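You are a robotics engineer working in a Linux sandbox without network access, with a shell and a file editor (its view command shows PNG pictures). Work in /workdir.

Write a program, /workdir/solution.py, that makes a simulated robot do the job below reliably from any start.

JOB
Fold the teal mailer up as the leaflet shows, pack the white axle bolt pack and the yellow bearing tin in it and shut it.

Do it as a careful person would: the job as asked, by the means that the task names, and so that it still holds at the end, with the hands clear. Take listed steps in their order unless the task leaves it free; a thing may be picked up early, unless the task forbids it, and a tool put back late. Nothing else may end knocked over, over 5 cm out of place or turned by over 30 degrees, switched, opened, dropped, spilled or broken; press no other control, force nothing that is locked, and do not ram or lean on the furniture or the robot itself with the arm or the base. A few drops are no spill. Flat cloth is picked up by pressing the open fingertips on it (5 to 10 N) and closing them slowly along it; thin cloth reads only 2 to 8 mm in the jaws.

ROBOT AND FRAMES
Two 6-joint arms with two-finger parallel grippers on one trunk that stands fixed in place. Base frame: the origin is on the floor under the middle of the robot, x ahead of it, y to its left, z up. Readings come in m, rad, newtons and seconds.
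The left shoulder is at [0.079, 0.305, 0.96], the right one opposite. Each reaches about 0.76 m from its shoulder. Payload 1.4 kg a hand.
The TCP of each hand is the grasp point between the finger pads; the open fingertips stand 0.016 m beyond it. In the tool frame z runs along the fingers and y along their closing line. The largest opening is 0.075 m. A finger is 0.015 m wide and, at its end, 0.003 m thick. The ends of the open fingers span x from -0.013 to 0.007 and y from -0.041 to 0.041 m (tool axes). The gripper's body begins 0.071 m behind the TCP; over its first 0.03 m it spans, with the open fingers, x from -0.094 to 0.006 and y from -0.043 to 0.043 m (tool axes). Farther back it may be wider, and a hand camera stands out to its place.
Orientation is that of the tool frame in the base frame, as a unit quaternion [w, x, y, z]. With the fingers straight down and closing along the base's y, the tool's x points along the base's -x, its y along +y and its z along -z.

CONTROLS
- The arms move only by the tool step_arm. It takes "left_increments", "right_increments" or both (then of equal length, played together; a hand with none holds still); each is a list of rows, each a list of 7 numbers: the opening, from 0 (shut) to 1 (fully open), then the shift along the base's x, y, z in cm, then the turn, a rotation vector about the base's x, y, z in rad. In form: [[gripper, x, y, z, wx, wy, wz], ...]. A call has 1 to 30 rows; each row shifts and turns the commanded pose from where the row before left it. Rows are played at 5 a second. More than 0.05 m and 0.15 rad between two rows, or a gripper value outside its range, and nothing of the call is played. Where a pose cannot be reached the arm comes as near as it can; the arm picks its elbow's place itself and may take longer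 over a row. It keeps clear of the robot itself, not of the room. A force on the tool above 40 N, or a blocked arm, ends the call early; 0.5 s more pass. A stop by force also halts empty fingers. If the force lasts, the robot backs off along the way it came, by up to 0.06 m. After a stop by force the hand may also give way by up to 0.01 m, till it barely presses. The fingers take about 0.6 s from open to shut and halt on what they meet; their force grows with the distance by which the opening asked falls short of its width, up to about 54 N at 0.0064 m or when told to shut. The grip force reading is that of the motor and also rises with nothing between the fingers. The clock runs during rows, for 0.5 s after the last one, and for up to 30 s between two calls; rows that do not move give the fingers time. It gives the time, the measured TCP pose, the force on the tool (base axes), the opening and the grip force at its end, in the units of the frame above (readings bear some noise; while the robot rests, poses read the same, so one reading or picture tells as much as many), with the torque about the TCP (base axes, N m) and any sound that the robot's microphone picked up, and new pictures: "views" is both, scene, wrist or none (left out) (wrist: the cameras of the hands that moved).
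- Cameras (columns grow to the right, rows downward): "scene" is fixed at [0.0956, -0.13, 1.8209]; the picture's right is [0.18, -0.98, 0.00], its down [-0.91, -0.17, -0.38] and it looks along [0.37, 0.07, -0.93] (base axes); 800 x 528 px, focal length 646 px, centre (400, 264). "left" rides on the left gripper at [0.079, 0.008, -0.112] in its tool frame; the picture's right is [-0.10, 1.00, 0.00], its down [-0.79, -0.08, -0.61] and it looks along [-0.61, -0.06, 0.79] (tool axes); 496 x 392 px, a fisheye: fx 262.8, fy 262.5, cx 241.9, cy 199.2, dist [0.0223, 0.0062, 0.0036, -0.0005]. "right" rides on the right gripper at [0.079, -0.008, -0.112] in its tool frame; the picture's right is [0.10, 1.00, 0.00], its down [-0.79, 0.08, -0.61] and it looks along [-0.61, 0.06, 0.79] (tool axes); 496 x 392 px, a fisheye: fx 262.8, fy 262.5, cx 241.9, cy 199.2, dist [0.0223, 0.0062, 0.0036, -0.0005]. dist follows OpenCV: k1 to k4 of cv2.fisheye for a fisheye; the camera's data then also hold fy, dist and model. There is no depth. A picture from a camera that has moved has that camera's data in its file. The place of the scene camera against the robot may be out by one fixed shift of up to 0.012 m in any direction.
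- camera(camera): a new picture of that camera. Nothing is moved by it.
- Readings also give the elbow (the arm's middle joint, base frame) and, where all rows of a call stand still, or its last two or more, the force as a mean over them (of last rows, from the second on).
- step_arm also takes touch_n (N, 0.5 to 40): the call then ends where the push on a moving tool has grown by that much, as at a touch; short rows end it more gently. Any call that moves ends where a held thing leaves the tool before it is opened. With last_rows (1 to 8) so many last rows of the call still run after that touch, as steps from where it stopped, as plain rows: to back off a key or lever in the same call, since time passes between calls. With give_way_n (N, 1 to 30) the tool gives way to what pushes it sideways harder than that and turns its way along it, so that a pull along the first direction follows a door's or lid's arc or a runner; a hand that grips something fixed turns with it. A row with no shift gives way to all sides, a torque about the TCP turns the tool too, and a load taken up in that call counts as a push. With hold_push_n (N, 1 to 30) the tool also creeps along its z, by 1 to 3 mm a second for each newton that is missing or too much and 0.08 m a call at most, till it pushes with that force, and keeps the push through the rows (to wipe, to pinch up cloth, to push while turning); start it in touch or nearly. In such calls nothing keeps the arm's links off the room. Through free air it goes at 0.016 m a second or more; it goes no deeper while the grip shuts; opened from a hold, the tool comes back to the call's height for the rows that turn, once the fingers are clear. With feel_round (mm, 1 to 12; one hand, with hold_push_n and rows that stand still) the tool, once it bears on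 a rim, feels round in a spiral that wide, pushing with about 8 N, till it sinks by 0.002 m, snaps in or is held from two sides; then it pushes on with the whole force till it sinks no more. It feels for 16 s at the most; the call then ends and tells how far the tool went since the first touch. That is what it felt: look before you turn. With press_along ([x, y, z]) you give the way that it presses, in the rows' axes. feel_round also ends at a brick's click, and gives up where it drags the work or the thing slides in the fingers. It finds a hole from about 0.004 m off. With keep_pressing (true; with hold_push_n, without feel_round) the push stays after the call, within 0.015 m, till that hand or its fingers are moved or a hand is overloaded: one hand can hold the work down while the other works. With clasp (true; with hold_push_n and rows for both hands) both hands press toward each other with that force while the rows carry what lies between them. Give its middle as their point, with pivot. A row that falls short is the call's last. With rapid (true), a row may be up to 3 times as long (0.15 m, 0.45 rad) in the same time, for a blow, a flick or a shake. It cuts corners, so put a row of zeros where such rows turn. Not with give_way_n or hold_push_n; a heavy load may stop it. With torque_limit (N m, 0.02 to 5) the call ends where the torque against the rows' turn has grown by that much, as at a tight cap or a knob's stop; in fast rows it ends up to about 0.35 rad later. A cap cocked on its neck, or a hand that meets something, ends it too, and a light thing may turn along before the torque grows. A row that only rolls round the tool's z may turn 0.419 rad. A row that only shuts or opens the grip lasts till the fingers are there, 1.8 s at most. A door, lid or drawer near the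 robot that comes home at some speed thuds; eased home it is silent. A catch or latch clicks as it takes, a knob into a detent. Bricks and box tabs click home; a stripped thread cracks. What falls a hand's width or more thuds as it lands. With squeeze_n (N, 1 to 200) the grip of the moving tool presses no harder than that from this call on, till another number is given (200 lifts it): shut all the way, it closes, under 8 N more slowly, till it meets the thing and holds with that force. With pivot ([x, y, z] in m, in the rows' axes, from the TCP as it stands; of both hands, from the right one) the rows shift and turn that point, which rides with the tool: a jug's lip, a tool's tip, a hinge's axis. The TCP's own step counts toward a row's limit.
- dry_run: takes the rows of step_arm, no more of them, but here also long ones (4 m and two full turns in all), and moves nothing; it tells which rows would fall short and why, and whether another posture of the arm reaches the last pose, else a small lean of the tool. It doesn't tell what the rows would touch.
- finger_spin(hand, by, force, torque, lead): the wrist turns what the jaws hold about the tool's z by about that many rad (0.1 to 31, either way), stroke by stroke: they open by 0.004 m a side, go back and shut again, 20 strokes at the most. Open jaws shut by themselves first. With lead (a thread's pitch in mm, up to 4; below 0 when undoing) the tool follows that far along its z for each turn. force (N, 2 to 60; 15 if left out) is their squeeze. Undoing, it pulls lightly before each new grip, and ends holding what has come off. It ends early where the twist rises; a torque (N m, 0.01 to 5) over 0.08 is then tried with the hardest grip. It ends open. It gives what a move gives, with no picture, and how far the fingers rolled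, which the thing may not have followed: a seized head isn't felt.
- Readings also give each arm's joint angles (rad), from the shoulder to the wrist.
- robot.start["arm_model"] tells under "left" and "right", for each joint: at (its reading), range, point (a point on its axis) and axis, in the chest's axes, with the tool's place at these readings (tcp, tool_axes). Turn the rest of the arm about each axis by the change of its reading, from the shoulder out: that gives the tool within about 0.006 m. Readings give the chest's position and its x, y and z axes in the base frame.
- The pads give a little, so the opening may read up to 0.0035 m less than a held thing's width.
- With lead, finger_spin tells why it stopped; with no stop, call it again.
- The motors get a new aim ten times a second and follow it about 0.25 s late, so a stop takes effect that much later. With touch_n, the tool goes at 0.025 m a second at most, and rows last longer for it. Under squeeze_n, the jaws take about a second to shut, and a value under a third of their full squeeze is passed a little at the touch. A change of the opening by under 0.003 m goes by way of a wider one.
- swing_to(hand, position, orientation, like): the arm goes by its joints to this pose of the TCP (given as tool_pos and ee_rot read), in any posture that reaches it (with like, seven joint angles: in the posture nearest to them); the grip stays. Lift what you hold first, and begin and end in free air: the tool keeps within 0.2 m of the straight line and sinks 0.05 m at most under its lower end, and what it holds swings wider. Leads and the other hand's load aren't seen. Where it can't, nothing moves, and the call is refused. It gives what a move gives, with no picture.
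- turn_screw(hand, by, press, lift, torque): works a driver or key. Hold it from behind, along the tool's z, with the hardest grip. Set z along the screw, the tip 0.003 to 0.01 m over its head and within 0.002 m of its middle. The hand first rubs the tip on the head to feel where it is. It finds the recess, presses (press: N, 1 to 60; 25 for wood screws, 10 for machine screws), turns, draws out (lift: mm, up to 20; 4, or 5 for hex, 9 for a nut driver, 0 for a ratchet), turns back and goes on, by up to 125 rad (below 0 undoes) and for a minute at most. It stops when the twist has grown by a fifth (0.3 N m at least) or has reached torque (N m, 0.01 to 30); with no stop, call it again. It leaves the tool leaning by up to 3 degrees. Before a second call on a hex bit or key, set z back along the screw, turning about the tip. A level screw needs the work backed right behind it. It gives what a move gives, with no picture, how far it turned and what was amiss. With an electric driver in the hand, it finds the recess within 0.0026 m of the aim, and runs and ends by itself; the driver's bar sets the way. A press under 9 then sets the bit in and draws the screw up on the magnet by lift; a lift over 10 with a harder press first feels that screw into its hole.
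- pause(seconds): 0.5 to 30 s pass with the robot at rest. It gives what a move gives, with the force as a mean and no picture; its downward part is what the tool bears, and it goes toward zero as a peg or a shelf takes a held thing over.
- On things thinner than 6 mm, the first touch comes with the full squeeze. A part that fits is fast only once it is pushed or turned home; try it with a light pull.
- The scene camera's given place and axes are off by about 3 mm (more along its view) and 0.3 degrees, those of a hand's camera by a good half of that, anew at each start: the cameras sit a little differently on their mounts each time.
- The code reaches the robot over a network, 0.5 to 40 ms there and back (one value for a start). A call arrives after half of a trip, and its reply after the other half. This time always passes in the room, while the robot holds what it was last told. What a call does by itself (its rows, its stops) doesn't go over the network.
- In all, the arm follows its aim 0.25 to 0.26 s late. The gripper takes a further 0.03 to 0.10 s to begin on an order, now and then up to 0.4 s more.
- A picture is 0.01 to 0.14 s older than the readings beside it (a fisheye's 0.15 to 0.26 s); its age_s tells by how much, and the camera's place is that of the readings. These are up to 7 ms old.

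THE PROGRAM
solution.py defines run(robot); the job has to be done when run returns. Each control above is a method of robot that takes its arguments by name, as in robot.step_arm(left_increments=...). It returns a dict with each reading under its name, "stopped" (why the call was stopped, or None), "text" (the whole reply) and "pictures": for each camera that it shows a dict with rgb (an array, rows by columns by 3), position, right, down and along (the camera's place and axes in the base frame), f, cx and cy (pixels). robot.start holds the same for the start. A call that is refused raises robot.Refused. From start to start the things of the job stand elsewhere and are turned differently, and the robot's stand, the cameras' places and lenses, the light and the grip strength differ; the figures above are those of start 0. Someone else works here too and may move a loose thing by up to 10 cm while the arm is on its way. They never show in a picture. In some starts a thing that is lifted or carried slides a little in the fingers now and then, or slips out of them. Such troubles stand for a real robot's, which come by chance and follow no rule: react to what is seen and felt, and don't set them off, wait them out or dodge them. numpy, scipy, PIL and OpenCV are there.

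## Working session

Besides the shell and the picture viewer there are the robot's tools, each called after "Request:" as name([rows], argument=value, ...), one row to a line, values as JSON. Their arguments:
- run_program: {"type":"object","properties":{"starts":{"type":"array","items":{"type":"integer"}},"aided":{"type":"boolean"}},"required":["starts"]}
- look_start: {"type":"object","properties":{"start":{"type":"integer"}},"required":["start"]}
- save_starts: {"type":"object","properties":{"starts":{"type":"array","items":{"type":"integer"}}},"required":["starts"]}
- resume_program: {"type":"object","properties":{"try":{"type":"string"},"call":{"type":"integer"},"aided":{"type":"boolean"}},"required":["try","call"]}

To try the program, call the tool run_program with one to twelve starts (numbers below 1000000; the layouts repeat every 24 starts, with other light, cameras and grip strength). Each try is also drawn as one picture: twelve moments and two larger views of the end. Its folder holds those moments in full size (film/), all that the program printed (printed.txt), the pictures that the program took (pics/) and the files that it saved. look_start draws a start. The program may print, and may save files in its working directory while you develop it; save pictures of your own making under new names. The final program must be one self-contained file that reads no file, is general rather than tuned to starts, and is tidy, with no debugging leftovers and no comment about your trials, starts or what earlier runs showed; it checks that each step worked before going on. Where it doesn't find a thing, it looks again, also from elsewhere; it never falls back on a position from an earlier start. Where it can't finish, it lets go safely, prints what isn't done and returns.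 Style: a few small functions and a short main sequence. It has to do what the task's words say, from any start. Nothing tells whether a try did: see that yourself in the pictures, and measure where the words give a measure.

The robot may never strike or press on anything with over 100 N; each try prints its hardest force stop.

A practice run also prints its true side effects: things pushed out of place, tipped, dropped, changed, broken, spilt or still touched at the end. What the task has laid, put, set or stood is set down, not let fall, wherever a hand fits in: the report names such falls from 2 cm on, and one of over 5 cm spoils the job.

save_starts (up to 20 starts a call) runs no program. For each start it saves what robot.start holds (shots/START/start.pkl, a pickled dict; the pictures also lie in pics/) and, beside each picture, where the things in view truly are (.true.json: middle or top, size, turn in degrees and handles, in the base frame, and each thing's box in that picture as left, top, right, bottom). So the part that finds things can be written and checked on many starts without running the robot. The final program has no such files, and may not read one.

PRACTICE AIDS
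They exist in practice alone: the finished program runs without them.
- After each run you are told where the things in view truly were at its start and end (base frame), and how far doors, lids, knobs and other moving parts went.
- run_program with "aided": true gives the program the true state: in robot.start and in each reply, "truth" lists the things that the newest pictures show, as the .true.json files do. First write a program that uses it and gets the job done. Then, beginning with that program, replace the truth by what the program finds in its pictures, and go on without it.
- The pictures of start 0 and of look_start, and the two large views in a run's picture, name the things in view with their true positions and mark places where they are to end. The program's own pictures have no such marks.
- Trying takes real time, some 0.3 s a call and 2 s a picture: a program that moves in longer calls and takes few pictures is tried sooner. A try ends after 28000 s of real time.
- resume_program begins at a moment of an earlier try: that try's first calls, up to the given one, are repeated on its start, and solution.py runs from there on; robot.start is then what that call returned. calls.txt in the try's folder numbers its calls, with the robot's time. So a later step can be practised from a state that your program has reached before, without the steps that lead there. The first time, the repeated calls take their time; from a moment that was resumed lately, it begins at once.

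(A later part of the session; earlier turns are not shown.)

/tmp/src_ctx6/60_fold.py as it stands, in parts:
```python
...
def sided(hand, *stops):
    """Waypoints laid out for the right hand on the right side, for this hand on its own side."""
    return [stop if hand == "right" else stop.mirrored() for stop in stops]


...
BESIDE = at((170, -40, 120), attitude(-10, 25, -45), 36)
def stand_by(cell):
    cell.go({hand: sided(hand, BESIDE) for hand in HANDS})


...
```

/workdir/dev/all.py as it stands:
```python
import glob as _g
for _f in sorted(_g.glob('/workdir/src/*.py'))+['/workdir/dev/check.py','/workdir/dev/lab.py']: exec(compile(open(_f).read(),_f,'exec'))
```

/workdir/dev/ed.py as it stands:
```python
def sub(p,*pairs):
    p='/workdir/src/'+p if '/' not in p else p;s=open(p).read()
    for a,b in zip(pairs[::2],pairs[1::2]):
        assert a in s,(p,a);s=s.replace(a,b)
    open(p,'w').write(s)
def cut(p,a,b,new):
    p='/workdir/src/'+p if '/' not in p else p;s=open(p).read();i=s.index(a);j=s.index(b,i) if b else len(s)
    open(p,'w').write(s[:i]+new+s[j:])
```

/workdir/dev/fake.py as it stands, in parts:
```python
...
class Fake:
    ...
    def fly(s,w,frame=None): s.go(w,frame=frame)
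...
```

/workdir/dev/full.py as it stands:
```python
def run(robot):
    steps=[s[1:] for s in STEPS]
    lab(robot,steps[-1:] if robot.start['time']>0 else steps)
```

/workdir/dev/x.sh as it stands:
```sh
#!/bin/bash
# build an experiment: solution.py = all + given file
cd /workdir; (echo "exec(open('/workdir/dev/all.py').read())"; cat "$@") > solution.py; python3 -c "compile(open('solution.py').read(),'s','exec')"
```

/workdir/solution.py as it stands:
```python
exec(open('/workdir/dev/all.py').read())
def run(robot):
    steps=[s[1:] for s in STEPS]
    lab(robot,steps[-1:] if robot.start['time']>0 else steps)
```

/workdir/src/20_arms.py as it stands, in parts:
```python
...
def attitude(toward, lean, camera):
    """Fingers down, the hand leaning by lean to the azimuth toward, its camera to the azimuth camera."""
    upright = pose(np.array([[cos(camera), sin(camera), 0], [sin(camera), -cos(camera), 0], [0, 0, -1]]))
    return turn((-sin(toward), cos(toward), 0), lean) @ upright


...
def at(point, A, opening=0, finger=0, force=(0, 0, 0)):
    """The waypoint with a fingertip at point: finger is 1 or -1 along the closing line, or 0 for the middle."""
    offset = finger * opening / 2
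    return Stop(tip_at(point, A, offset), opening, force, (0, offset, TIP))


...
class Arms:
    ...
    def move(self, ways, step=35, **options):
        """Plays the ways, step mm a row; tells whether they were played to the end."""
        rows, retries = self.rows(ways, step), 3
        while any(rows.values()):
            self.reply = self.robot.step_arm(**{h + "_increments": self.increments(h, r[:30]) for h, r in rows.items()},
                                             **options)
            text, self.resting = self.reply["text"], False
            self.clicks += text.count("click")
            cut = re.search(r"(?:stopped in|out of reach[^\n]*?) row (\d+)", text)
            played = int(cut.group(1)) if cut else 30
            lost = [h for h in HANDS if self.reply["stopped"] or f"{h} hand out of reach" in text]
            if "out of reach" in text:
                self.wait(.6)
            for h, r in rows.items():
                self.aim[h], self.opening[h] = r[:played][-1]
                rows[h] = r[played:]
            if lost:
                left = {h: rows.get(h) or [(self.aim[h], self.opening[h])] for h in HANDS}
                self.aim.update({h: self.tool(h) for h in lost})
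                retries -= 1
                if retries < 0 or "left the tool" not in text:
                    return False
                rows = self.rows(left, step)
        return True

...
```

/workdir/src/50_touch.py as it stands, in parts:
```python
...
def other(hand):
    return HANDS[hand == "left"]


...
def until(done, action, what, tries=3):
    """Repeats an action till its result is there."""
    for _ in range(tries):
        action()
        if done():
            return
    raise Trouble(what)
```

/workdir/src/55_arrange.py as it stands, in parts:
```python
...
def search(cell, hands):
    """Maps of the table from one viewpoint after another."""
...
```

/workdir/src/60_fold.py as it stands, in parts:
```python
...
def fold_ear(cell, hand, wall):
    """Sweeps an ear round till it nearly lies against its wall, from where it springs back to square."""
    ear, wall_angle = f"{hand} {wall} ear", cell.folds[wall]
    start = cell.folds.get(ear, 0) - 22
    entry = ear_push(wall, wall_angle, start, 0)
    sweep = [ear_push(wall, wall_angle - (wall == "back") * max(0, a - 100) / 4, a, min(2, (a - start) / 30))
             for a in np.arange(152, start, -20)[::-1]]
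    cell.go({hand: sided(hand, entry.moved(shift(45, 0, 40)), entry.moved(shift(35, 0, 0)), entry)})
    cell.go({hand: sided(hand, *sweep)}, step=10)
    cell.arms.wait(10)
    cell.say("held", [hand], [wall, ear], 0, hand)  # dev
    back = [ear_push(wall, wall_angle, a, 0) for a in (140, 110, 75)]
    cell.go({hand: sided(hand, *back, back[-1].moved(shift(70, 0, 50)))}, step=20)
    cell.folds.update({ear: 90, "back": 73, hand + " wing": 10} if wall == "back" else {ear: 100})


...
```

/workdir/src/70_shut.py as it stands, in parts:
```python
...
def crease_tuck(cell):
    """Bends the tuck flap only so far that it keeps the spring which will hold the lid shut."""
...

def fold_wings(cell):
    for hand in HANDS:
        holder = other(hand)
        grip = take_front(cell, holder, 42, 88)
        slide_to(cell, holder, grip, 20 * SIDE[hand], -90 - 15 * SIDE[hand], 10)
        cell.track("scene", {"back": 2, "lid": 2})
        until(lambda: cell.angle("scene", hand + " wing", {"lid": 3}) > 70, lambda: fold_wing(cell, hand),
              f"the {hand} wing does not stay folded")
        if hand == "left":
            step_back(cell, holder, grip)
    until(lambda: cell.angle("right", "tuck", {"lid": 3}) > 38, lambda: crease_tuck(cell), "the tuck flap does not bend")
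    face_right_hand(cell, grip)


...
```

```bash
cd /workdir; python3 - <<'E'
exec(open('dev/ed.py').read())
sub('src/70_shut.py','''def fold_wings(cell):''','''def flap_angle(cell, hand, name, height):
    """Measures a flap of the upright lid from the front, where it shows against the room."""
    cell.fly({hand: sided(hand, BESIDE, at((90, -20, height), attitude(-90, 35, -90), JAW))})
    angle = cell.angle(hand, name, {"lid": 3})
    stand_by(cell, [hand])
    return angle


def fold_wings(cell):''',
'''until(lambda: cell.angle("scene", hand + " wing", {"lid": 3}) > 70, lambda''','''until(lambda: flap_angle(cell, hand, hand + " wing", 130) > 70, lambda''',
'''until(lambda: cell.angle("right", "tuck", {"lid": 3}) > 38, lambda: crease_tuck(cell), "the tuck flap does not bend")''',
'''until(lambda: flap_angle(cell, "right", "tuck", 200) > 38, lambda: crease_tuck(cell), "the tuck flap does not bend")''')
sub('src/60_fold.py','''    cell.folds.update({ear: 90, "back": 73, hand + " wing": 10} if wall == "back" else {ear: 100})''',
'''    cell.folds[ear] = 95
    if wall == "back" and other(hand) + " outer" not in cell.folds:
        cell.folds.update({"back": 73, hand + " wing": 10})''')
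sub('src/20_arms.py','''if retries < 0 or "left the tool" not in text:''','''if retries < 0 or not re.search("left the tool|was blocked", text):''')
E
cat dev/fake.py | head -60; python3 dev/t.py 220 | tail -32 | cut -c1-200
```

```text
# offline run of the job's motions: joint room and clearances (dev only)
import sys
_REC={}
def _wrap(f):
    def g(panel,folds,*a,**k):
        st=f(panel,folds,*a,**k);_REC[st.pose.round(3).tobytes()]=dict(folds);_REC[st.mirrored().pose.round(3).tobytes()]={n.replace('right','left'):v for n,v in folds.items()};return st
    return g
pushing=_wrap(pushing);scooping=_wrap(scooping)
class FakeArms:
    def __init__(s): s.opening={h:75 for h in HANDS};s.clicks=0
    def wait(s,t): pass
    def push(s,h): return np.zeros(3)
    def width(s,h): return max(2.2,s.opening[h])
class Fake:
    def __init__(s,x=430,y=0,yaw=-90,folds={},lim=8,quiet=False):
        s.place=np.array([x,y,yaw],float);s.bench=x;s.edge=x-100;s.folds=dict(folds);s.now=dict(folds);s.arms=FakeArms();s.lim=lim;s.quiet=quiet;s.frames=[];s._f=dict(folds)
        s.T={h:s.box@at((SIDE[h]*200,-30,150),attitude(90-90*SIDE[h],20,-90)).pose for h in HANDS}
    @property
    def box(s): return on_table(*s.place)
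    def tool(s,h): return s.T[h]
    def tip(s,h,f=None): return Stop(inverse(s.box if f is None else f)@s.T[h]).tip
    def look(s,*a,**k): return 1
    def insist(s,st,*a): return {h:np.zeros(3) for h in st}
    def check(s,*a,**k): return True
    def moved(s,a,b,p=None):
        if p is not None: s.place=np.array(p,float)
    def track(s,*a,**k): pass
    def angle(s,c,n,*a): return s.folds.get(n,0)
    def fly(s,w,frame=None): s.go(w,frame=frame)
    def say(s,*a,**k): pass
    def grip(s,h,o,**k): s.arms.opening[h]=o
    def go(s,ways,step=35,frame=None,**o):
        F=s.box if frame is None else frame;worst={}
        for n,v in s.folds.items():
            if s._f.get(n)!=v: s.now[n]=v
        s._f=dict(s.folds)
        def note(k,d,i):
            if k not in worst or d<worst[k][0]: worst[k]=(d,i)
        for i in range(max(map(len,ways.values()))):
            st={h:w[i].moved(F) for h,w in ways.items() if i<len(w)};rec=[_REC.get(w[i].pose.round(3).tobytes()) for h,w in ways.items() if i<len(w)]
            f0=dict(s.now)
            for r in rec:
                if r: s.now.update(r)
            n=max(1,min(8,int(max(max(np.linalg.norm(d[:3])/15,np.linalg.norm(d[3:])/10) for d in [difference(q.pose,s.T[h]) for h,q in st.items()]))))
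            for h,q in st.items():
                s.arms.opening[h]=q.opening if q.opening is not None else s.arms.opening[h]
                note(h[0]+' room',100*joint_room(h,straining(h,q.pose,q.force,apply(q.pose,q.point))),i)
            for t in np.arange(1,n+1)/n:
                T={h:between(s.T[h],st[h].pose,t) if h in st else s.T[h] for h in HANDS};f={k:f0.get(k,0)+t*(v-f0.get(k,0)) for k,v in s.now.items()};PP=panel_poses(f);Wd={}
                for h in HANDS:
                    pts,names=hand_points(s.arms.opening[h]);w=apply(T[h],pts);sp=arm_spheres(h,T[h]);Wd[h]=(w,sp)
                    if h not in st and not any(rec): continue
                    note(h[0]+' room',100*joint_room(h,T[h]),i)
                    far=np.array([m[0]!='f' or m[2] not in'01' for m in names]);j=np.argmin(np.where(far,w[:,2],9e9));note(f'{h[0]} table',w[j,2]-TABLE,f'{i}{names[j]}')
                    for m,(_,_,_,O) in PANELS.items():
                        Ti=inverse(F@PP[m]);q=apply(Ti,w);near=abs(q[:,2])<s.lim+2
                        if near.any():
                            d=poly_dist(q[near],O);j=np.argmin(d)
                            if m!='floor' or far[near][j]: note(f'{h[0]} {m}',d[j],f'{i}{names[near][j]}')
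                        if len(sp): note(f'{h[0]} {m}',poly_dist(apply(Ti,sp),O).min()-38,f'{i}arm')
seat_tabs:241 (290) [l left top -1 @0f+2] [l left inner -1 @0f+3]
seat_tabs:241 (294) [l left top -1 @0f+2] [l left inner -1 @0f-3]
seat_tabs:241 (298) [l left front ear -1 @0f-2] [l left outer -1 @0f+2] [l left top -1 @0f+2] [l left inner -1 @0f-3]
seat_tabs:241 (302) [l left front ear -1 @0f-1] [l left top -1 @0f+3] [l left inner -1 @0f-4] [hands 23 @0]
seat_tabs:241 (306) [l left top -1 @0f-2] [l left inner -1 @0f-3]
seat_tabs:241 (310) [l left top -1 @0f+3] [l left inner -1 @0f+2] [hands 17 @1]
seat_tabs:241 (314) [l left top -1 @0f+3] [l left inner -1 @0f-3]
seat_tabs:241 (318) [l left front ear -1 @0f-1] [l left top -1 @0f+3] [l left inner -1 @0f-3] [hands 11 @1]
seat_tabs:246 (322) [l left top -1 @0f+2] [l left inner -1 @0f-3]
take_front:75 (330) [r right top 6 @1f-3] [r right inner 6 @1f-3]
slide_to:92 (331) [r right top 7 @0f-3] [r right inner 7 @0f-3]
slide_to:93 (333) [r right top 6 @0f-3] [r right inner 6 @0f-3]
fold_wing:30 (335) [r right top 6 @1f-3] [r right inner 6 @1f-3]
fold_wing:33 (346) [r right top 6 @0f-3] [r right inner 6 @0f-3]
fold_wing:36 (354) [r right top 6 @0f-3] [r right inner 6 @0f-3]
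fold_wing:37 (361) [l lid -1 @4f+1] [l tuck -1 @5f+3] [r right top 6 @0f-3] [r right inner 6 @0f-3]
fold_wing:41 (367) [l tuck -1 @0f+3] [l left wing -1 @0f+2] [r right top 6 @0f-3] [r right inner 6 @0f-3]
let_go:86 (374) [r right top 6 @0f-3] [r right inner 6 @0f-3]
take_front:75 (379) [l left top 6 @1f+3] [l left inner 6 @1f+3]
slide_to:92 (380) [l left top 7 @0f+3] [l left inner 7 @0f+3]
slide_to:93 (382) [l left top 6 @0f+3] [l left inner 6 @0f+3]
fold_wing:30 (384) [l left top 6 @1f+3] [l left inner 6 @1f+3]
fold_wing:33 (395) [l left top 6 @0f+3] [l left inner 6 @0f+3]
fold_wing:36 (403) [l left top 6 @0f+3] [l left inner 6 @0f+3]
fold_wing:37 (410) [l left top 6 @0f+3] [l left inner 6 @0f+3] [r lid -1 @4f-1] [r tuck -1 @5f-3]
fold_wing:41 (416) [l left top 6 @0f+3] [l left inner 6 @0f+3] [r tuck -1 @0f-3] [r right wing -1 @0f-2]
crease_tuck:52 (428) [r room 9 @6] [l left top 6 @0f+3] [l left inner 6 @0f+3]
crease_tuck:56 (433) [l left top 6 @0f+3] [l left inner 6 @0f+3]
slide_to:92 (437) [l front -1 @0f-1] [l left top 7 @0f+3] [l left inner 7 @0f+3]
slide_to:93 (439) [l left top 6 @0f+3] [l left inner 6 @0f+3]
let_go:86 (443) [l left top 6 @0f+3] [l left inner 6 @0f+3]
tuck_in:97 (463) [r front 2 @4f+1]
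```

```bash
cd /workdir; dev/x.sh dev/full.py
```

```text
(no output)
```

Request:
run_program(starts=[7,9,10,11,12,16,17,18,20,21,22,23], aided=true)

```text
start 7: the program ran to its end; ended at 796 s after 417 calls; force stops 0; side effects: none; picture: runs/057_start7/film.png
truly, at the start (base frame, m): teal mailer middle [0.455, 0.002, 0.741], turned -40.0 degrees; white axle bolt pack middle [0.518, -0.286, 0.751], turned -170.0 degrees; teal mailer inside top [0.457, 0.005, 0.743], turned -40.0 degrees; yellow bearing tin middle [0.342, 0.319, 0.75], turned 63.0 degrees; teal mailer left inner wall middle [0.307, 0.126, 0.741], turned to 0.0 degrees (shut 90.0, open 0.0); teal mailer left wall top middle [0.332, 0.106, 0.741], turned to 0.0 degrees (shut 90.0, open 0.0); teal mailer left outer wall middle [0.357, 0.084, 0.741], turned to 0.0 degrees (shut 90.0, open 0.0); teal mailer left back ear middle [0.419, 0.149, 0.741], turned to 0.0 degrees (shut 90.0, open 0.0); teal mailer left front ear middle [0.303, 0.012, 0.741], turned to -0.0 degrees (shut 90.0, open 0.0); teal mailer left lid wing middle [0.489, 0.211, 0.741], turned to 0.0 degrees (shut 90.0, open 0.0); teal mailer back wall middle [0.513, 0.072, 0.741], turned to -0.0 degrees (shut 90.0, open 0.0); teal mailer front wall middle [0.396, -0.067, 0.741], turned to 0.0 degrees (shut 90.0, open 0.0); teal mailer lid middle [0.571, 0.14, 0.741], turned to -0.0 degrees (shut 90.0, open 0.0); teal mailer tuck flap middle [0.626, 0.206, 0.741], turned to -0.0 degrees (shut 90.0, open 0.0); paste pot middle [0.626, -0.485, 0.761], turned -100.0 degrees; teal mailer right outer wall middle [0.553, -0.08, 0.741], turned to 0.0 degrees (shut 90.0, open 0.0)
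truly, at the end (base frame, m): teal mailer middle [0.39, 0.036, 0.741], turned -117.0 degrees; teal mailer right wall top middle [0.346, -0.049, 0.801], turned to 83.5 degrees (shut 90.0, open 0.0); teal mailer left wall top middle [0.433, 0.12, 0.801], turned to 84.2 degrees (shut 90.0, open 0.0); teal mailer right front ear middle [0.313, -0.032, 0.772], turned to 89.8 degrees (shut 90.0, open 0.0); teal mailer right outer wall middle [0.345, -0.052, 0.771], turned to 89.6 degrees (shut 90.0, open 0.0); teal mailer left front ear middle [0.4, 0.137, 0.772], turned to 89.8 degrees (shut 90.0, open 0.0); teal mailer right inner wall middle [0.348, -0.046, 0.772], turned to 95.7 degrees (shut 90.0, open 0.0); teal mailer right lid wing middle [0.35, -0.041, 0.776], turned to 91.6 degrees (shut 90.0, open 0.0); teal mailer left outer wall middle [0.435, 0.123, 0.771], turned to 89.6 degrees (shut 90.0, open 0.0); teal mailer left inner wall middle [0.432, 0.117, 0.772], turned to 95.0 degrees (shut 90.0, open 0.0); teal mailer left lid wing middle [0.429, 0.112, 0.776], turned to 92.5 degrees (shut 90.0, open 0.0); teal mailer lid middle [0.39, 0.036, 0.798], turned to 90.9 degrees (shut 90.0, open 0.0); teal mailer tuck flap middle [0.337, 0.063, 0.77], turned to 88.5 degrees (shut 90.0, open 0.0); teal mailer front wall middle [0.332, 0.065, 0.771], turned to 84.0 degrees (shut 90.0, open 0.0); teal mailer back wall middle [0.444, 0.008, 0.771], turned to 91.3 degrees (shut 90.0, open 0.0)
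truly, parts that move: teal mailer left inner wall turns from 90 (shut) to 0 (open) degrees: 0 at the start, 0 to 110 on the way, 95 at the end; teal mailer left wall top turns from 90 (shut) to 0 (open) degrees: 0 at the start, -0.6 to 98.3 on the way, 84.2 at the end; teal mailer left outer wall turns from 90 (shut) to 0 (open) degrees: 0 at the start, -0.1 to 90.5 on the way, 89.6 at the end; teal mailer left back ear turns from 90 (shut) to 0 (open) degrees: 0 at the start, -36.8 to 166.5 on the way, 89.5 at the end; teal mailer left front ear turns from 90 (shut) to 0 (open) degrees: -0 at the start, -14.4 to 161.3 on the way, 89.8 at the end; teal mailer left lid wing turns from 90 (shut) to 0 (open) degrees: 0 at the start, 0 to 155.4 on the way, 92.5 at the end; teal mailer back wall turns from 90 (shut) to 0 (open) degrees: -0 at the start, -0 to 103.1 on the way, 91.3 at the end; teal mailer front wall turns from 90 (shut) to 0 (open) degrees: 0 at the start, 0 to 141.7 on the way, 84 at the end
done 417

start 9: the program ran to its end; ended at 723 s after 382 calls; force stops 0; side effects: none; picture: runs/057_start9/film.png
truly, at the start (base frame, m): teal mailer middle [0.438, -0.069, 0.741], turned -112.0 degrees; white axle bolt pack middle [0.449, -0.402, 0.751], turned -73.0 degrees; teal mailer inside top [0.442, -0.071, 0.743], turned -112.0 degrees; yellow bearing tin middle [0.535, 0.235, 0.75], turned 67.0 degrees; teal mailer right wall top middle [0.377, -0.218, 0.741], turned to 0.0 degrees (shut 90.0, open 0.0); teal mailer right outer wall middle [0.389, -0.188, 0.741], turned to 0.0 degrees (shut 90.0, open 0.0); teal mailer right inner wall middle [0.365, -0.248, 0.741], turned to 0.0 degrees (shut 90.0, open 0.0); teal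 mailer right front ear middle [0.308, -0.148, 0.741], turned to -0.0 degrees (shut 90.0, open 0.0); teal mailer front wall middle [0.354, -0.035, 0.741], turned to 0.0 degrees (shut 90.0, open 0.0); teal mailer right back ear middle [0.474, -0.216, 0.741], turned to 0.0 degrees (shut 90.0, open 0.0); teal mailer left front ear middle [0.401, 0.078, 0.741], turned to -0.0 degrees (shut 90.0, open 0.0); teal mailer back wall middle [0.522, -0.104, 0.741], turned to -0.0 degrees (shut 90.0, open 0.0); teal mailer left outer wall middle [0.486, 0.049, 0.741], turned to 0.0 degrees (shut 90.0, open 0.0); teal mailer right lid wing middle [0.565, -0.239, 0.741], turned to 0.0 degrees (shut 90.0, open 0.0); teal mailer left wall top middle [0.499, 0.08, 0.741], turned to 0.0 degrees (shut 90.0, open 0.0); teal mailer left inner wall middle [0.511, 0.109, 0.741], turned to 0.0 degrees (shut 90.0, open 0.0)
truly, at the end (base frame, m): teal mailer middle [0.392, 0.037, 0.741], turned -116.0 degrees; teal mailer right wall top middle [0.349, -0.048, 0.8], turned to 91.0 degrees (shut 90.0, open 0.0); teal mailer left wall top middle [0.434, 0.122, 0.801], turned to 89.6 degrees (shut 90.0, open 0.0); teal mailer right front ear middle [0.316, -0.032, 0.772], turned to 89.5 degrees (shut 90.0, open 0.0); teal mailer right outer wall middle [0.348, -0.051, 0.771], turned to 89.5 degrees (shut 90.0, open 0.0); teal mailer left front ear middle [0.401, 0.139, 0.772], turned to 89.5 degrees (shut 90.0, open 0.0); teal mailer right inner wall middle [0.351, -0.045, 0.771], turned to 88.3 degrees (shut 90.0, open 0.0); teal mailer right lid wing middle [0.354, -0.039, 0.776], turned to 94.8 degrees (shut 90.0, open 0.0); teal mailer left outer wall middle [0.435, 0.125, 0.771], turned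 to 89.5 degrees (shut 90.0, open 0.0); teal mailer left inner wall middle [0.432, 0.119, 0.772], turned to 89.7 degrees (shut 90.0, open 0.0); teal mailer left lid wing middle [0.43, 0.114, 0.776], turned to 93.3 degrees (shut 90.0, open 0.0); teal mailer lid middle [0.392, 0.037, 0.798], turned to 90.9 degrees (shut 90.0, open 0.0); teal mailer tuck flap middle [0.339, 0.063, 0.77], turned to 88.5 degrees (shut 90.0, open 0.0); teal mailer front wall middle [0.334, 0.066, 0.771], turned to 84.6 degrees (shut 90.0, open 0.0); teal mailer back wall middle [0.446, 0.01, 0.771], turned to 91.3 degrees (shut 90.0, open 0.0)
truly, parts that move: teal mailer right wall top turns from 90 (shut) to 0 (open) degrees: 0 at the start, -0.3 to 94.5 on the way, 91 at the end; teal mailer right outer wall turns from 90 (shut) to 0 (open) degrees: 0 at the start, -0.1 to 90.7 on the way, 89.5 at the end; teal mailer right inner wall turns from 90 (shut) to 0 (open) degrees: 0 at the start, 0 to 111.1 on the way, 88.3 at the end; teal mailer right front ear turns from 90 (shut) to 0 (open) degrees: -0 at the start, -17.8 to 166.8 on the way, 89.5 at the end; teal mailer front wall turns from 90 (shut) to 0 (open) degrees: 0 at the start, 0 to 142.7 on the way, 84.6 at the end; teal mailer right back ear turns from 90 (shut) to 0 (open) degrees: 0 at the start, -28.5 to 159.9 on the way, 89.6 at the end; teal mailer left front ear turns from 90 (shut) to 0 (open) degrees: -0 at the start, -17.8 to 160.9 on the way, 89.5 at the end; teal mailer back wall turns from 90 (shut) to 0 (open) degrees: -0 at the start, -0 to 148.2 on the way, 91.3 at the end
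done 382

start 10: the program ran to its end; ended at 850 s after 455 calls; force stops 0; side effects: none; picture: runs/057_start10/film.png
truly, at the start (base frame, m): teal mailer middle [0.496, -0.168, 0.741], turned -22.0 degrees; white axle bolt pack middle [0.459, -0.336, 0.751], turned -126.0 degrees; teal mailer inside top [0.498, -0.165, 0.743], turned -22.0 degrees; yellow bearing tin middle [0.35, 0.033, 0.75], turned 110.0 degrees; teal mailer left inner wall middle [0.317, -0.096, 0.741], turned to 0.0 degrees (shut 90.0, open 0.0); teal mailer left wall top middle [0.347, -0.108, 0.741], turned to 0.0 degrees (shut 90.0, open 0.0); teal mailer left front ear middle [0.349, -0.206, 0.741], turned to -0.0 degrees (shut 90.0, open 0.0); teal mailer left back ear middle [0.417, -0.04, 0.741], turned to 0.0 degrees (shut 90.0, open 0.0); teal mailer front wall middle [0.463, -0.253, 0.741], turned to 0.0 degrees (shut 90.0, open 0.0); teal mailer left outer wall middle [0.378, -0.121, 0.741], turned to 0.0 degrees (shut 90.0, open 0.0); teal mailer left lid wing middle [0.463, 0.041, 0.741], turned to 0.0 degrees (shut 90.0, open 0.0); teal mailer right front ear middle [0.576, -0.297, 0.741], turned to -0.0 degrees (shut 90.0, open 0.0); teal mailer back wall middle [0.53, -0.084, 0.741], turned to -0.0 degrees (shut 90.0, open 0.0); teal mailer lid middle [0.564, -0.001, 0.741], turned to -0.0 degrees (shut 90.0, open 0.0); teal mailer right outer wall middle [0.615, -0.216, 0.741], turned to 0.0 degrees (shut 90.0, open 0.0); teal mailer tuck flap middle [0.596, 0.079, 0.741], turned to -0.0 degrees (shut 90.0, open 0.0)
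truly, at the end (base frame, m): teal mailer middle [0.385, 0.033, 0.741], turned -118.0 degrees; teal mailer right wall top middle [0.34, -0.05, 0.8], turned to 91.5 degrees (shut 90.0, open 0.0); teal mailer left wall top middle [0.43, 0.117, 0.8], turned to 91.9 degrees (shut 90.0, open 0.0); teal mailer right front ear middle [0.307, -0.033, 0.772], turned to 89.5 degrees (shut 90.0, open 0.0); teal mailer right outer wall middle [0.338, -0.053, 0.771], turned to 89.5 degrees (shut 90.0, open 0.0); teal mailer left front ear middle [0.398, 0.135, 0.772], turned to 89.5 degrees (shut 90.0, open 0.0); teal mailer right lid wing middle [0.344, -0.042, 0.776], turned to 93.2 degrees (shut 90.0, open 0.0); teal mailer right inner wall middle [0.341, -0.047, 0.771], turned to 87.8 degrees (shut 90.0, open 0.0); teal mailer left outer wall middle [0.432, 0.12, 0.771], turned to 89.5 degrees (shut 90.0, open 0.0); teal mailer left lid wing middle [0.426, 0.109, 0.776], turned to 91.8 degrees (shut 90.0, open 0.0); teal mailer left inner wall middle [0.428, 0.114, 0.771], turned to 87.4 degrees (shut 90.0, open 0.0); teal mailer lid middle [0.385, 0.033, 0.798], turned to 90.9 degrees (shut 90.0, open 0.0); teal mailer tuck flap middle [0.333, 0.061, 0.77], turned to 88.5 degrees (shut 90.0, open 0.0); teal mailer front wall middle [0.328, 0.064, 0.771], turned to 84.8 degrees (shut 90.0, open 0.0); teal mailer back wall middle [0.438, 0.004, 0.771], turned to 91.3 degrees (shut 90.0, open 0.0)
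truly, parts that move: teal mailer left inner wall turns from 90 (shut) to 0 (open) degrees: 0 at the start, 0 to 111 on the way, 87.4 at the end; teal mailer left wall top turns from 90 (shut) to 0 (open) degrees: 0 at the start, -0.5 to 94 on the way, 91.9 at the end; teal mailer left front ear turns from 90 (shut) to 0 (open) degrees: -0 at the start, -23.2 to 161.3 on the way, 89.5 at the end; teal mailer left back ear turns from 90 (shut) to 0 (open) degrees: 0 at the start, -30.9 to 161.2 on the way, 89.5 at the end; teal mailer front wall turns from 90 (shut) to 0 (open) degrees: 0 at the start, 0 to 144.6 on the way, 84.8 at the end; teal mailer left outer wall turns from 90 (shut) to 0 (open) degrees: 0 at the start, -0.1 to 90.5 on the way, 89.5 at the end; teal mailer left lid wing turns from 90 (shut) to 0 (open) degrees: 0 at the start, -0.1 to 155.5 on the way, 91.8 at the end; teal mailer right front ear turns from 90 (shut) to 0 (open) degrees: -0 at the start, -23.2 to 165 on the way, 89.5 at the end
done 455

start 11: the program ran to its end; ended at 725 s after 384 calls; force stops 0; side effects: none; picture: runs/057_start11/film.png
truly, at the start (base frame, m): teal mailer middle [0.416, 0.013, 0.741], turned -59.0 degrees; white axle bolt pack middle [0.354, -0.237, 0.751], turned -150.0 degrees; teal mailer inside top [0.42, 0.015, 0.743], turned -59.0 degrees; yellow bearing tin middle [0.409, 0.446, 0.75], turned 170.0 degrees; teal mailer left inner wall middle [0.316, 0.178, 0.741], turned to 0.0 degrees (shut 90.0, open 0.0); teal mailer left wall top middle [0.333, 0.151, 0.741], turned to 0.0 degrees (shut 90.0, open 0.0); teal mailer left outer wall middle [0.35, 0.122, 0.741], turned to 0.0 degrees (shut 90.0, open 0.0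); teal mailer left front ear middle [0.276, 0.071, 0.741], turned to -0.0 degrees (shut 90.0, open 0.0); teal mailer left back ear middle [0.43, 0.164, 0.741], turned to 0.0 degrees (shut 90.0, open 0.0); teal mailer front wall middle [0.339, -0.034, 0.741], turned to 0.0 degrees (shut 90.0, open 0.0); teal mailer right front ear middle [0.403, -0.138, 0.741], turned to -0.0 degrees (shut 90.0, open 0.0); teal mailer back wall middle [0.494, 0.06, 0.741], turned to -0.0 degrees (shut 90.0, open 0.0); teal mailer left lid wing middle [0.516, 0.2, 0.741], turned to 0.0 degrees (shut 90.0, open 0.0); teal mailer right outer wall middle [0.483, -0.096, 0.741], turned to 0.0 degrees (shut 90.0, open 0.0); teal mailer right wall top middle [0.5, -0.125, 0.741], turned to 0.0 degrees (shut 90.0, open 0.0); teal mailer lid middle [0.571, 0.107, 0.741], turned to -0.0 degrees (shut 90.0, open 0.0)
truly, at the end (base frame, m): teal mailer middle [0.392, 0.038, 0.741], turned -116.0 degrees; teal mailer right wall top middle [0.35, -0.048, 0.8], turned to 91.0 degrees (shut 90.0, open 0.0); teal mailer left wall top middle [0.434, 0.124, 0.801], turned to 90.1 degrees (shut 90.0, open 0.0); teal mailer right front ear middle [0.317, -0.031, 0.772], turned to 89.5 degrees (shut 90.0, open 0.0); teal mailer right outer wall middle [0.349, -0.051, 0.771], turned to 89.5 degrees (shut 90.0, open 0.0); teal mailer left front ear middle [0.401, 0.14, 0.772], turned to 89.6 degrees (shut 90.0, open 0.0); teal mailer right lid wing middle [0.354, -0.04, 0.776], turned to 91.1 degrees (shut 90.0, open 0.0); teal mailer right inner wall middle [0.352, -0.044, 0.771], turned to 88.3 degrees (shut 90.0, open 0.0); teal mailer left outer wall middle [0.435, 0.127, 0.771], turned to 89.5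 degrees (shut 90.0, open 0.0); teal mailer left lid wing middle [0.43, 0.116, 0.776], turned to 92.1 degrees (shut 90.0, open 0.0); teal mailer left inner wall middle [0.432, 0.12, 0.771], turned to 89.3 degrees (shut 90.0, open 0.0); teal mailer lid middle [0.392, 0.038, 0.798], turned to 90.9 degrees (shut 90.0, open 0.0); teal mailer tuck flap middle [0.339, 0.064, 0.77], turned to 88.5 degrees (shut 90.0, open 0.0); teal mailer front wall middle [0.334, 0.066, 0.771], turned to 84.6 degrees (shut 90.0, open 0.0); teal mailer back wall middle [0.447, 0.011, 0.771], turned to 91.3 degrees (shut 90.0, open 0.0); paste pot middle [0.576, -0.385, 0.761], turned -100.0 degrees
truly, parts that move: teal mailer left inner wall turns from 90 (shut) to 0 (open) degrees: 0 at the start, 0 to 111.8 on the way, 89.3 at the end; teal mailer left wall top turns from 90 (shut) to 0 (open) degrees: 0 at the start, -0.5 to 98.3 on the way, 90.1 at the end; teal mailer left outer wall turns from 90 (shut) to 0 (open) degrees: 0 at the start, 0 to 90.5 on the way, 89.5 at the end; teal mailer left front ear turns from 90 (shut) to 0 (open) degrees: -0 at the start, -18.5 to 166.3 on the way, 89.6 at the end; teal mailer left back ear turns from 90 (shut) to 0 (open) degrees: 0 at the start, -22.9 to 158.6 on the way, 89.5 at the end; teal mailer front wall turns from 90 (shut) to 0 (open) degrees: 0 at the start, 0 to 142.9 on the way, 84.6 at the end; teal mailer right front ear turns from 90 (shut) to 0 (open) degrees: -0 at the start, -18.5 to 159.5 on the way, 89.5 at the end; teal mailer back wall turns from 90 (shut) to 0 (open) degrees: -0 at the start, -0 to 145.9 on the way, 91.3 at the end
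done 384

start 12: the program ran to its end; ended at 724 s after 376 calls; force stops 0; side effects: none; picture: runs/057_start12/film.png
truly, at the start (base frame, m): teal mailer middle [0.444, -0.102, 0.741], turned -40.0 degrees; white axle bolt pack middle [0.454, -0.33, 0.751], turned -134.0 degrees; teal mailer inside top [0.447, -0.099, 0.743], turned -40.0 degrees; yellow bearing tin middle [0.594, 0.246, 0.75], turned 165.0 degrees; teal mailer left inner wall middle [0.297, 0.022, 0.741], turned to 0.0 degrees (shut 90.0, open 0.0); teal mailer front wall middle [0.386, -0.172, 0.741], turned to 0.0 degrees (shut 90.0, open 0.0); teal mailer left wall top middle [0.322, 0.001, 0.741], turned to 0.0 degrees (shut 90.0, open 0.0); teal mailer left back ear middle [0.409, 0.045, 0.741], turned to 0.0 degrees (shut 90.0, open 0.0); teal mailer left outer wall middle [0.347, -0.02, 0.741], turned to 0.0 degrees (shut 90.0, open 0.0); teal mailer right front ear middle [0.48, -0.25, 0.741], turned to -0.0 degrees (shut 90.0, open 0.0); teal mailer left lid wing middle [0.479, 0.107, 0.741], turned to 0.0 degrees (shut 90.0, open 0.0); teal mailer left front ear middle [0.293, -0.092, 0.741], turned to -0.0 degrees (shut 90.0, open 0.0); teal mailer right outer wall middle [0.542, -0.185, 0.741], turned to 0.0 degrees (shut 90.0, open 0.0); teal mailer right wall top middle [0.567, -0.206, 0.741], turned to 0.0 degrees (shut 90.0, open 0.0); teal mailer back wall middle [0.503, -0.033, 0.741], turned to -0.0 degrees (shut 90.0, open 0.0); teal mailer right inner wall middle [0.592, -0.227, 0.741], turned to 0.0 degrees (shut 90.0, open 0.0)
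truly, at the end (base frame, m): teal mailer middle [0.384, 0.04, 0.741], turned -117.0 degrees; teal mailer right wall top middle [0.341, -0.045, 0.801], turned to 89.4 degrees (shut 90.0, open 0.0); teal mailer left wall top middle [0.427, 0.125, 0.801], turned to 90.0 degrees (shut 90.0, open 0.0); teal mailer right front ear middle [0.308, -0.028, 0.772], turned to 89.5 degrees (shut 90.0, open 0.0); teal mailer right outer wall middle [0.339, -0.047, 0.771], turned to 89.5 degrees (shut 90.0, open 0.0); teal mailer left front ear middle [0.394, 0.142, 0.772], turned to 89.6 degrees (shut 90.0, open 0.0); teal mailer right lid wing middle [0.345, -0.036, 0.776], turned to 92.1 degrees (shut 90.0, open 0.0); teal mailer right inner wall middle [0.343, -0.041, 0.772], turned to 89.9 degrees (shut 90.0, open 0.0); teal mailer left outer wall middle [0.429, 0.128, 0.771], turned to 89.5 degrees (shut 90.0, open 0.0); teal mailer left lid wing middle [0.423, 0.118, 0.776], turned to 90.8 degrees (shut 90.0, open 0.0); teal mailer left inner wall middle [0.425, 0.122, 0.771], turned to 89.3 degrees (shut 90.0, open 0.0); teal mailer lid middle [0.384, 0.04, 0.798], turned to 91.0 degrees (shut 90.0, open 0.0); teal mailer tuck flap middle [0.332, 0.067, 0.77], turned to 88.4 degrees (shut 90.0, open 0.0); teal mailer front wall middle [0.327, 0.07, 0.771], turned to 84.5 degrees (shut 90.0, open 0.0); teal mailer back wall middle [0.438, 0.013, 0.771], turned to 91.2 degrees (shut 90.0, open 0.0)
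truly, parts that move: teal mailer left inner wall turns from 90 (shut) to 0 (open) degrees: 0 at the start, 0 to 110.2 on the way, 89.3 at the end; teal mailer front wall turns from 90 (shut) to 0 (open) degrees: 0 at the start, 0 to 143.7 on the way, 84.5 at the end; teal mailer left wall top turns from 90 (shut) to 0 (open) degrees: 0 at the start, -0.4 to 97.6 on the way, 90 at the end; teal mailer left back ear turns from 90 (shut) to 0 (open) degrees: 0 at the start, -36.2 to 158.7 on the way, 89.5 at the end; teal mailer left outer wall turns from 90 (shut) to 0 (open) degrees: 0 at the start, 0 to 90.5 on the way, 89.5 at the end; teal mailer right front ear turns from 90 (shut) to 0 (open) degrees: -0 at the start, -20.6 to 164.6 on the way, 89.5 at the end; teal mailer left lid wing turns from 90 (shut) to 0 (open) degrees: 0 at the start, 0 to 152.8 on the way, 90.8 at the end; teal mailer left front ear turns from 90 (shut) to 0 (open) degrees: -0 at the start, -20.6 to 167.2 on the way, 89.6 at the end
done 376

start 16: the program ran to its end; ended at 420 s after 233 calls; force stops 0; side effects: none; picture: runs/057_start16/film.png
truly, at the start (base frame, m): teal mailer middle [0.415, -0.007, 0.741], turned -91.0 degrees; white axle bolt pack middle [0.531, -0.309, 0.751], turned -92.0 degrees; teal mailer inside top [0.419, -0.007, 0.743], turned -91.0 degrees; yellow bearing tin middle [0.551, 0.237, 0.75], turned 142.0 degrees; paste pot middle [0.576, -0.485, 0.761], turned -100.0 degrees; teal mailer left inner wall middle [0.418, 0.186, 0.741], turned to 0.0 degrees (shut 90.0, open 0.0); teal mailer left wall top middle [0.417, 0.154, 0.741], turned to 0.0 degrees (shut 90.0, open 0.0); teal mailer left front ear middle [0.327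, 0.117, 0.741], turned to -0.0 degrees (shut 90.0, open 0.0); teal mailer left outer wall middle [0.417, 0.121, 0.741], turned to 0.0 degrees (shut 90.0, open 0.0); lube dropper middle [0.676, -0.49, 0.779], turned 90.0 degrees; teal mailer right inner wall middle [0.412, -0.2, 0.741], turned to 0.0 degrees (shut 90.0, open 0.0); teal mailer right wall top middle [0.412, -0.168, 0.741], turned to 0.0 degrees (shut 90.0, open 0.0); teal mailer left back ear middle [0.507, 0.114, 0.741], turned to 0.0 degrees (shut 90.0, open 0.0)
truly, at the end (base frame, m): teal mailer middle [0.403, 0.004, 0.741], turned -92.0 degrees; white axle bolt pack middle [0.392, -0.494, 0.751], turned 0.0 degrees; teal mailer inside top [0.407, 0.004, 0.743], turned -92.0 degrees; teal mailer right wall top middle [0.397, -0.13, 0.792], turned to 40.0 degrees (shut 90.0, open 0.0); teal mailer right inner wall middle [0.398, -0.102, 0.803], turned to 72.2 degrees (shut 90.0, open 0.0); teal mailer left front ear middle [0.339, 0.129, 0.769], turned to -11.4 degrees (shut 90.0, open 0.0); teal mailer right front ear middle [0.363, -0.089, 0.771], turned to 89.3 degrees (shut 90.0, open 0.0); teal mailer left lid wing middle [0.477, 0.11, 0.861], turned to 1.1 degrees (shut 90.0, open 0.0); teal mailer right outer wall middle [0.398, -0.112, 0.765], turned to 51.9 degrees (shut 90.0, open 0.0); teal mailer right lid wing middle [0.464, -0.107, 0.862], turned to 11.7 degrees (shut 90.0, open 0.0); teal mailer left wall top middle [0.409, 0.165, 0.742], turned to -0.3 degrees (shut 90.0, open 0.0); teal mailer left inner wall middle [0.41, 0.197, 0.743], turned to 0.4 degrees (shut 90.0, open 0.0); teal mailer left outer wall middle [0.408, 0.132, 0.742], turned to 0.7 degrees (shut 90.0, open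 0.0); teal mailer right back ear middle [0.435, -0.093, 0.772], turned to 88.5 degrees (shut 90.0, open 0.0); teal mailer left back ear middle [0.478, 0.123, 0.769], turned to -15.2 degrees (shut 90.0, open 0.0); teal mailer front wall middle [0.34, 0.007, 0.771], turned to 86.9 degrees (shut 90.0, open 0.0)
truly, parts that move: teal mailer left inner wall turns from 90 (shut) to 0 (open) degrees: 0 at the start, 0 to 1.4 on the way, 0.4 at the end; teal mailer left wall top turns from 90 (shut) to 0 (open) degrees: 0 at the start, -0.5 to 1.7 on the way, -0.3 at the end; teal mailer left front ear turns from 90 (shut) to 0 (open) degrees: -0 at the start, -25.3 to -0 on the way, -11.4 at the end; teal mailer left outer wall turns from 90 (shut) to 0 (open) degrees: 0 at the start, 0 to 4.1 on the way, 0.7 at the end; teal mailer right inner wall turns from 90 (shut) to 0 (open) degrees: 0 at the start, 0 to 121.4 on the way, 72.2 at the end; teal mailer right wall top turns from 90 (shut) to 0 (open) degrees: 0 at the start, 0 to 71.3 on the way, 40 at the end; teal mailer left back ear turns from 90 (shut) to 0 (open) degrees: 0 at the start, -32 to 1.9 on the way, -15.2 at the end; teal mailer front wall turns from 90 (shut) to 0 (open) degrees: 0 at the start, 0 to 145.4 on the way, 86.9 at the end
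FAILED in build_side Trouble("the right wall's tabs did not click home")

start 17: the program ran to its end; ended at 711 s after 374 calls; force stops 0; side effects: none; picture: runs/057_start17/film.png
truly, at the start (base frame, m): teal mailer middle [0.435, -0.026, 0.741], turned -84.0 degrees; white axle bolt pack middle [0.382, -0.457, 0.751], turned 125.0 degrees; teal mailer inside top [0.439, -0.026, 0.743], turned -84.0 degrees; yellow bearing tin middle [0.396, 0.294, 0.75], turned -65.0 degrees; teal mailer left front ear middle [0.333, 0.085, 0.741], turned to -0.0 degrees (shut 90.0, open 0.0); teal mailer front wall middle [0.345, -0.036, 0.741], turned to 0.0 degrees (shut 90.0, open 0.0); teal mailer left outer wall middle [0.421, 0.101, 0.741], turned to 0.0 degrees (shut 90.0, open 0.0); teal mailer left wall top middle [0.418, 0.133, 0.741], turned to 0.0 degrees (shut 90.0, open 0.0); teal mailer left inner wall middle [0.414, 0.166, 0.741], turned to 0.0 degrees (shut 90.0, open 0.0); paste pot middle [0.576, -0.485, 0.761], turned -100.0 degrees; teal mailer left back ear middle [0.511, 0.105, 0.741], turned to 0.0 degrees (shut 90.0, open 0.0); teal mailer right front ear middle [0.36, -0.158, 0.741], turned to -0.0 degrees (shut 90.0, open 0.0); teal mailer back wall middle [0.526, -0.016, 0.741], turned to -0.0 degrees (shut 90.0, open 0.0); teal mailer right outer wall middle [0.45, -0.154, 0.741], turned to 0.0 degrees (shut 90.0, open 0.0); lube dropper middle [0.676, -0.49, 0.779], turned 90.0 degrees; teal mailer right inner wall middle [0.457, -0.218, 0.741], turned to 0.0 degrees (shut 90.0, open 0.0)
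truly, at the end (base frame, m): teal mailer middle [0.388, 0.036, 0.741], turned -117.0 degrees; teal mailer right wall top middle [0.345, -0.049, 0.801], turned to 85.2 degrees (shut 90.0, open 0.0); teal mailer left wall top middle [0.431, 0.121, 0.801], turned to 85.2 degrees (shut 90.0, open 0.0); teal mailer right front ear middle [0.312, -0.032, 0.772], turned to 89.6 degrees (shut 90.0, open 0.0); teal mailer right outer wall middle [0.343, -0.052, 0.771], turned to 89.5 degrees (shut 90.0, open 0.0); teal mailer left front ear middle [0.398, 0.137, 0.772], turned to 89.6 degrees (shut 90.0, open 0.0); teal mailer right lid wing middle [0.348, -0.041, 0.776], turned to 90.6 degrees (shut 90.0, open 0.0); teal mailer right inner wall middle [0.347, -0.046, 0.772], turned to 94.1 degrees (shut 90.0, open 0.0); teal mailer left outer wall middle [0.433, 0.124, 0.771], turned to 89.5 degrees (shut 90.0, open 0.0); teal mailer left inner wall middle [0.429, 0.117, 0.772], turned to 94.0 degrees (shut 90.0, open 0.0); teal mailer left lid wing middle [0.427, 0.113, 0.776], turned to 91.0 degrees (shut 90.0, open 0.0); teal mailer lid middle [0.388, 0.036, 0.798], turned to 90.9 degrees (shut 90.0, open 0.0); teal mailer tuck flap middle [0.335, 0.063, 0.77], turned to 88.5 degrees (shut 90.0, open 0.0); teal mailer front wall middle [0.331, 0.065, 0.771], turned to 84.1 degrees (shut 90.0, open 0.0); teal mailer back wall middle [0.442, 0.008, 0.771], turned to 91.3 degrees (shut 90.0, open 0.0)
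truly, parts that move: teal mailer left front ear turns from 90 (shut) to 0 (open) degrees: -0 at the start, -14.3 to 162.6 on the way, 89.6 at the end; teal mailer front wall turns from 90 (shut) to 0 (open) degrees: 0 at the start, 0 to 141.6 on the way, 84.1 at the end; teal mailer left outer wall turns from 90 (shut) to 0 (open) degrees: 0 at the start, 0 to 90.5 on the way, 89.5 at the end; teal mailer left wall top turns from 90 (shut) to 0 (open) degrees: 0 at the start, -0.4 to 98.2 on the way, 85.2 at the end; teal mailer left inner wall turns from 90 (shut) to 0 (open) degrees: 0 at the start, 0 to 106.7 on the way, 94 at the end; teal mailer left back ear turns from 90 (shut) to 0 (open) degrees: 0 at the start, -30.4 to 161 on the way, 89.5 at the end; teal mailer right front ear turns from 90 (shut) to 0 (open) degrees: -0 at the start, -14.3 to 162.7 on the way, 89.6 at the end; teal mailer back wall turns from 90 (shut) to 0 (open) degrees: -0 at the start, -0 to 101.8 on the way, 91.3 at the end
done 374

start 18: the program ran to its end; ended at 759 s after 396 calls; force stops 0; side effects: none; picture: runs/057_start18/film.png
truly, at the start (base frame, m): teal mailer middle [0.503, 0.051, 0.741], turned -138.0 degrees; white axle bolt pack middle [0.458, -0.333, 0.751], turned 113.0 degrees; teal mailer inside top [0.505, 0.048, 0.743], turned -138.0 degrees; yellow bearing tin middle [0.552, 0.285, 0.75], turned -50.0 degrees; teal mailer right inner wall middle [0.359, -0.078, 0.741], turned to 0.0 degrees (shut 90.0, open 0.0); teal mailer right wall top middle [0.383, -0.057, 0.741], turned to 0.0 degrees (shut 90.0, open 0.0); teal mailer right outer wall middle [0.408, -0.035, 0.741], turned to 0.0 degrees (shut 90.0, open 0.0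); teal mailer right front ear middle [0.352, 0.036, 0.741], turned to -0.0 degrees (shut 90.0, open 0.0); teal mailer right back ear middle [0.472, -0.097, 0.741], turned to 0.0 degrees (shut 90.0, open 0.0); teal mailer right lid wing middle [0.544, -0.157, 0.741], turned to 0.0 degrees (shut 90.0, open 0.0); teal mailer front wall middle [0.442, 0.118, 0.741], turned to 0.0 degrees (shut 90.0, open 0.0); teal mailer back wall middle [0.564, -0.017, 0.741], turned to -0.0 degrees (shut 90.0, open 0.0); teal mailer lid middle [0.624, -0.083, 0.741], turned to -0.0 degrees (shut 90.0, open 0.0); teal mailer tuck flap middle [0.681, -0.147, 0.741], turned to -0.0 degrees (shut 90.0, open 0.0); teal mailer left outer wall middle [0.598, 0.137, 0.741], turned to 0.0 degrees (shut 90.0, open 0.0); teal mailer left front ear middle [0.533, 0.2, 0.741], turned to -0.0 degrees (shut 90.0, open 0.0)
truly, at the end (base frame, m): teal mailer middle [0.411, 0.037, 0.741], turned -117.0 degrees; teal mailer right wall top middle [0.367, -0.047, 0.801], turned to 83.2 degrees (shut 90.0, open 0.0); teal mailer left wall top middle [0.455, 0.122, 0.801], turned to 87.6 degrees (shut 90.0, open 0.0); teal mailer right front ear middle [0.335, -0.03, 0.772], turned to 89.5 degrees (shut 90.0, open 0.0); teal mailer right outer wall middle [0.366, -0.05, 0.771], turned to 89.6 degrees (shut 90.0, open 0.0); teal mailer right inner wall middle [0.369, -0.044, 0.772], turned to 96.0 degrees (shut 90.0, open 0.0); teal mailer right lid wing middle [0.371, -0.039, 0.776], turned to 91.7 degrees (shut 90.0, open 0.0); teal mailer left front ear middle [0.422, 0.139, 0.772], turned to 89.8 degrees (shut 90.0, open 0.0); teal mailer left outer wall middle [0.457, 0.125, 0.771], turned to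 89.5 degrees (shut 90.0, open 0.0); teal mailer right back ear middle [0.397, -0.063, 0.769], turned to 89.6 degrees (shut 90.0, open 0.0); teal mailer left lid wing middle [0.451, 0.115, 0.776], turned to 89.0 degrees (shut 90.0, open 0.0); teal mailer left inner wall middle [0.453, 0.119, 0.772], turned to 91.7 degrees (shut 90.0, open 0.0); teal mailer lid middle [0.412, 0.037, 0.798], turned to 91.0 degrees (shut 90.0, open 0.0); teal mailer tuck flap middle [0.359, 0.065, 0.77], turned to 88.5 degrees (shut 90.0, open 0.0); teal mailer front wall middle [0.354, 0.067, 0.771], turned to 84.2 degrees (shut 90.0, open 0.0); teal mailer back wall middle [0.465, 0.009, 0.771], turned to 91.2 degrees (shut 90.0, open 0.0)
truly, parts that move: teal mailer right inner wall turns from 90 (shut) to 0 (open) degrees: 0 at the start, 0 to 110.7 on the way, 96 at the end; teal mailer right wall top turns from 90 (shut) to 0 (open) degrees: 0 at the start, -0.2 to 97.5 on the way, 83.2 at the end; teal mailer right outer wall turns from 90 (shut) to 0 (open) degrees: 0 at the start, -0.1 to 90.5 on the way, 89.6 at the end; teal mailer right front ear turns from 90 (shut) to 0 (open) degrees: -0 at the start, -22.7 to 162.1 on the way, 89.5 at the end; teal mailer right back ear turns from 90 (shut) to 0 (open) degrees: 0 at the start, -28.8 to 152.6 on the way, 89.6 at the end; teal mailer right lid wing turns from 90 (shut) to 0 (open) degrees: 0 at the start, -0.1 to 154 on the way, 91.7 at the end; teal mailer front wall turns from 90 (shut) to 0 (open) degrees: 0 at the start, 0 to 144.4 on the way, 84.2 at the end; teal mailer back wall turns from 90 (shut) to 0 (open) degrees: -0 at the start, -0 to 148.3 on the way, 91.2 at the end
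done 396

start 20: the program ran to its end; ended at 763 s after 396 calls; force stops 0; side effects: none; picture: runs/057_start20/film.png
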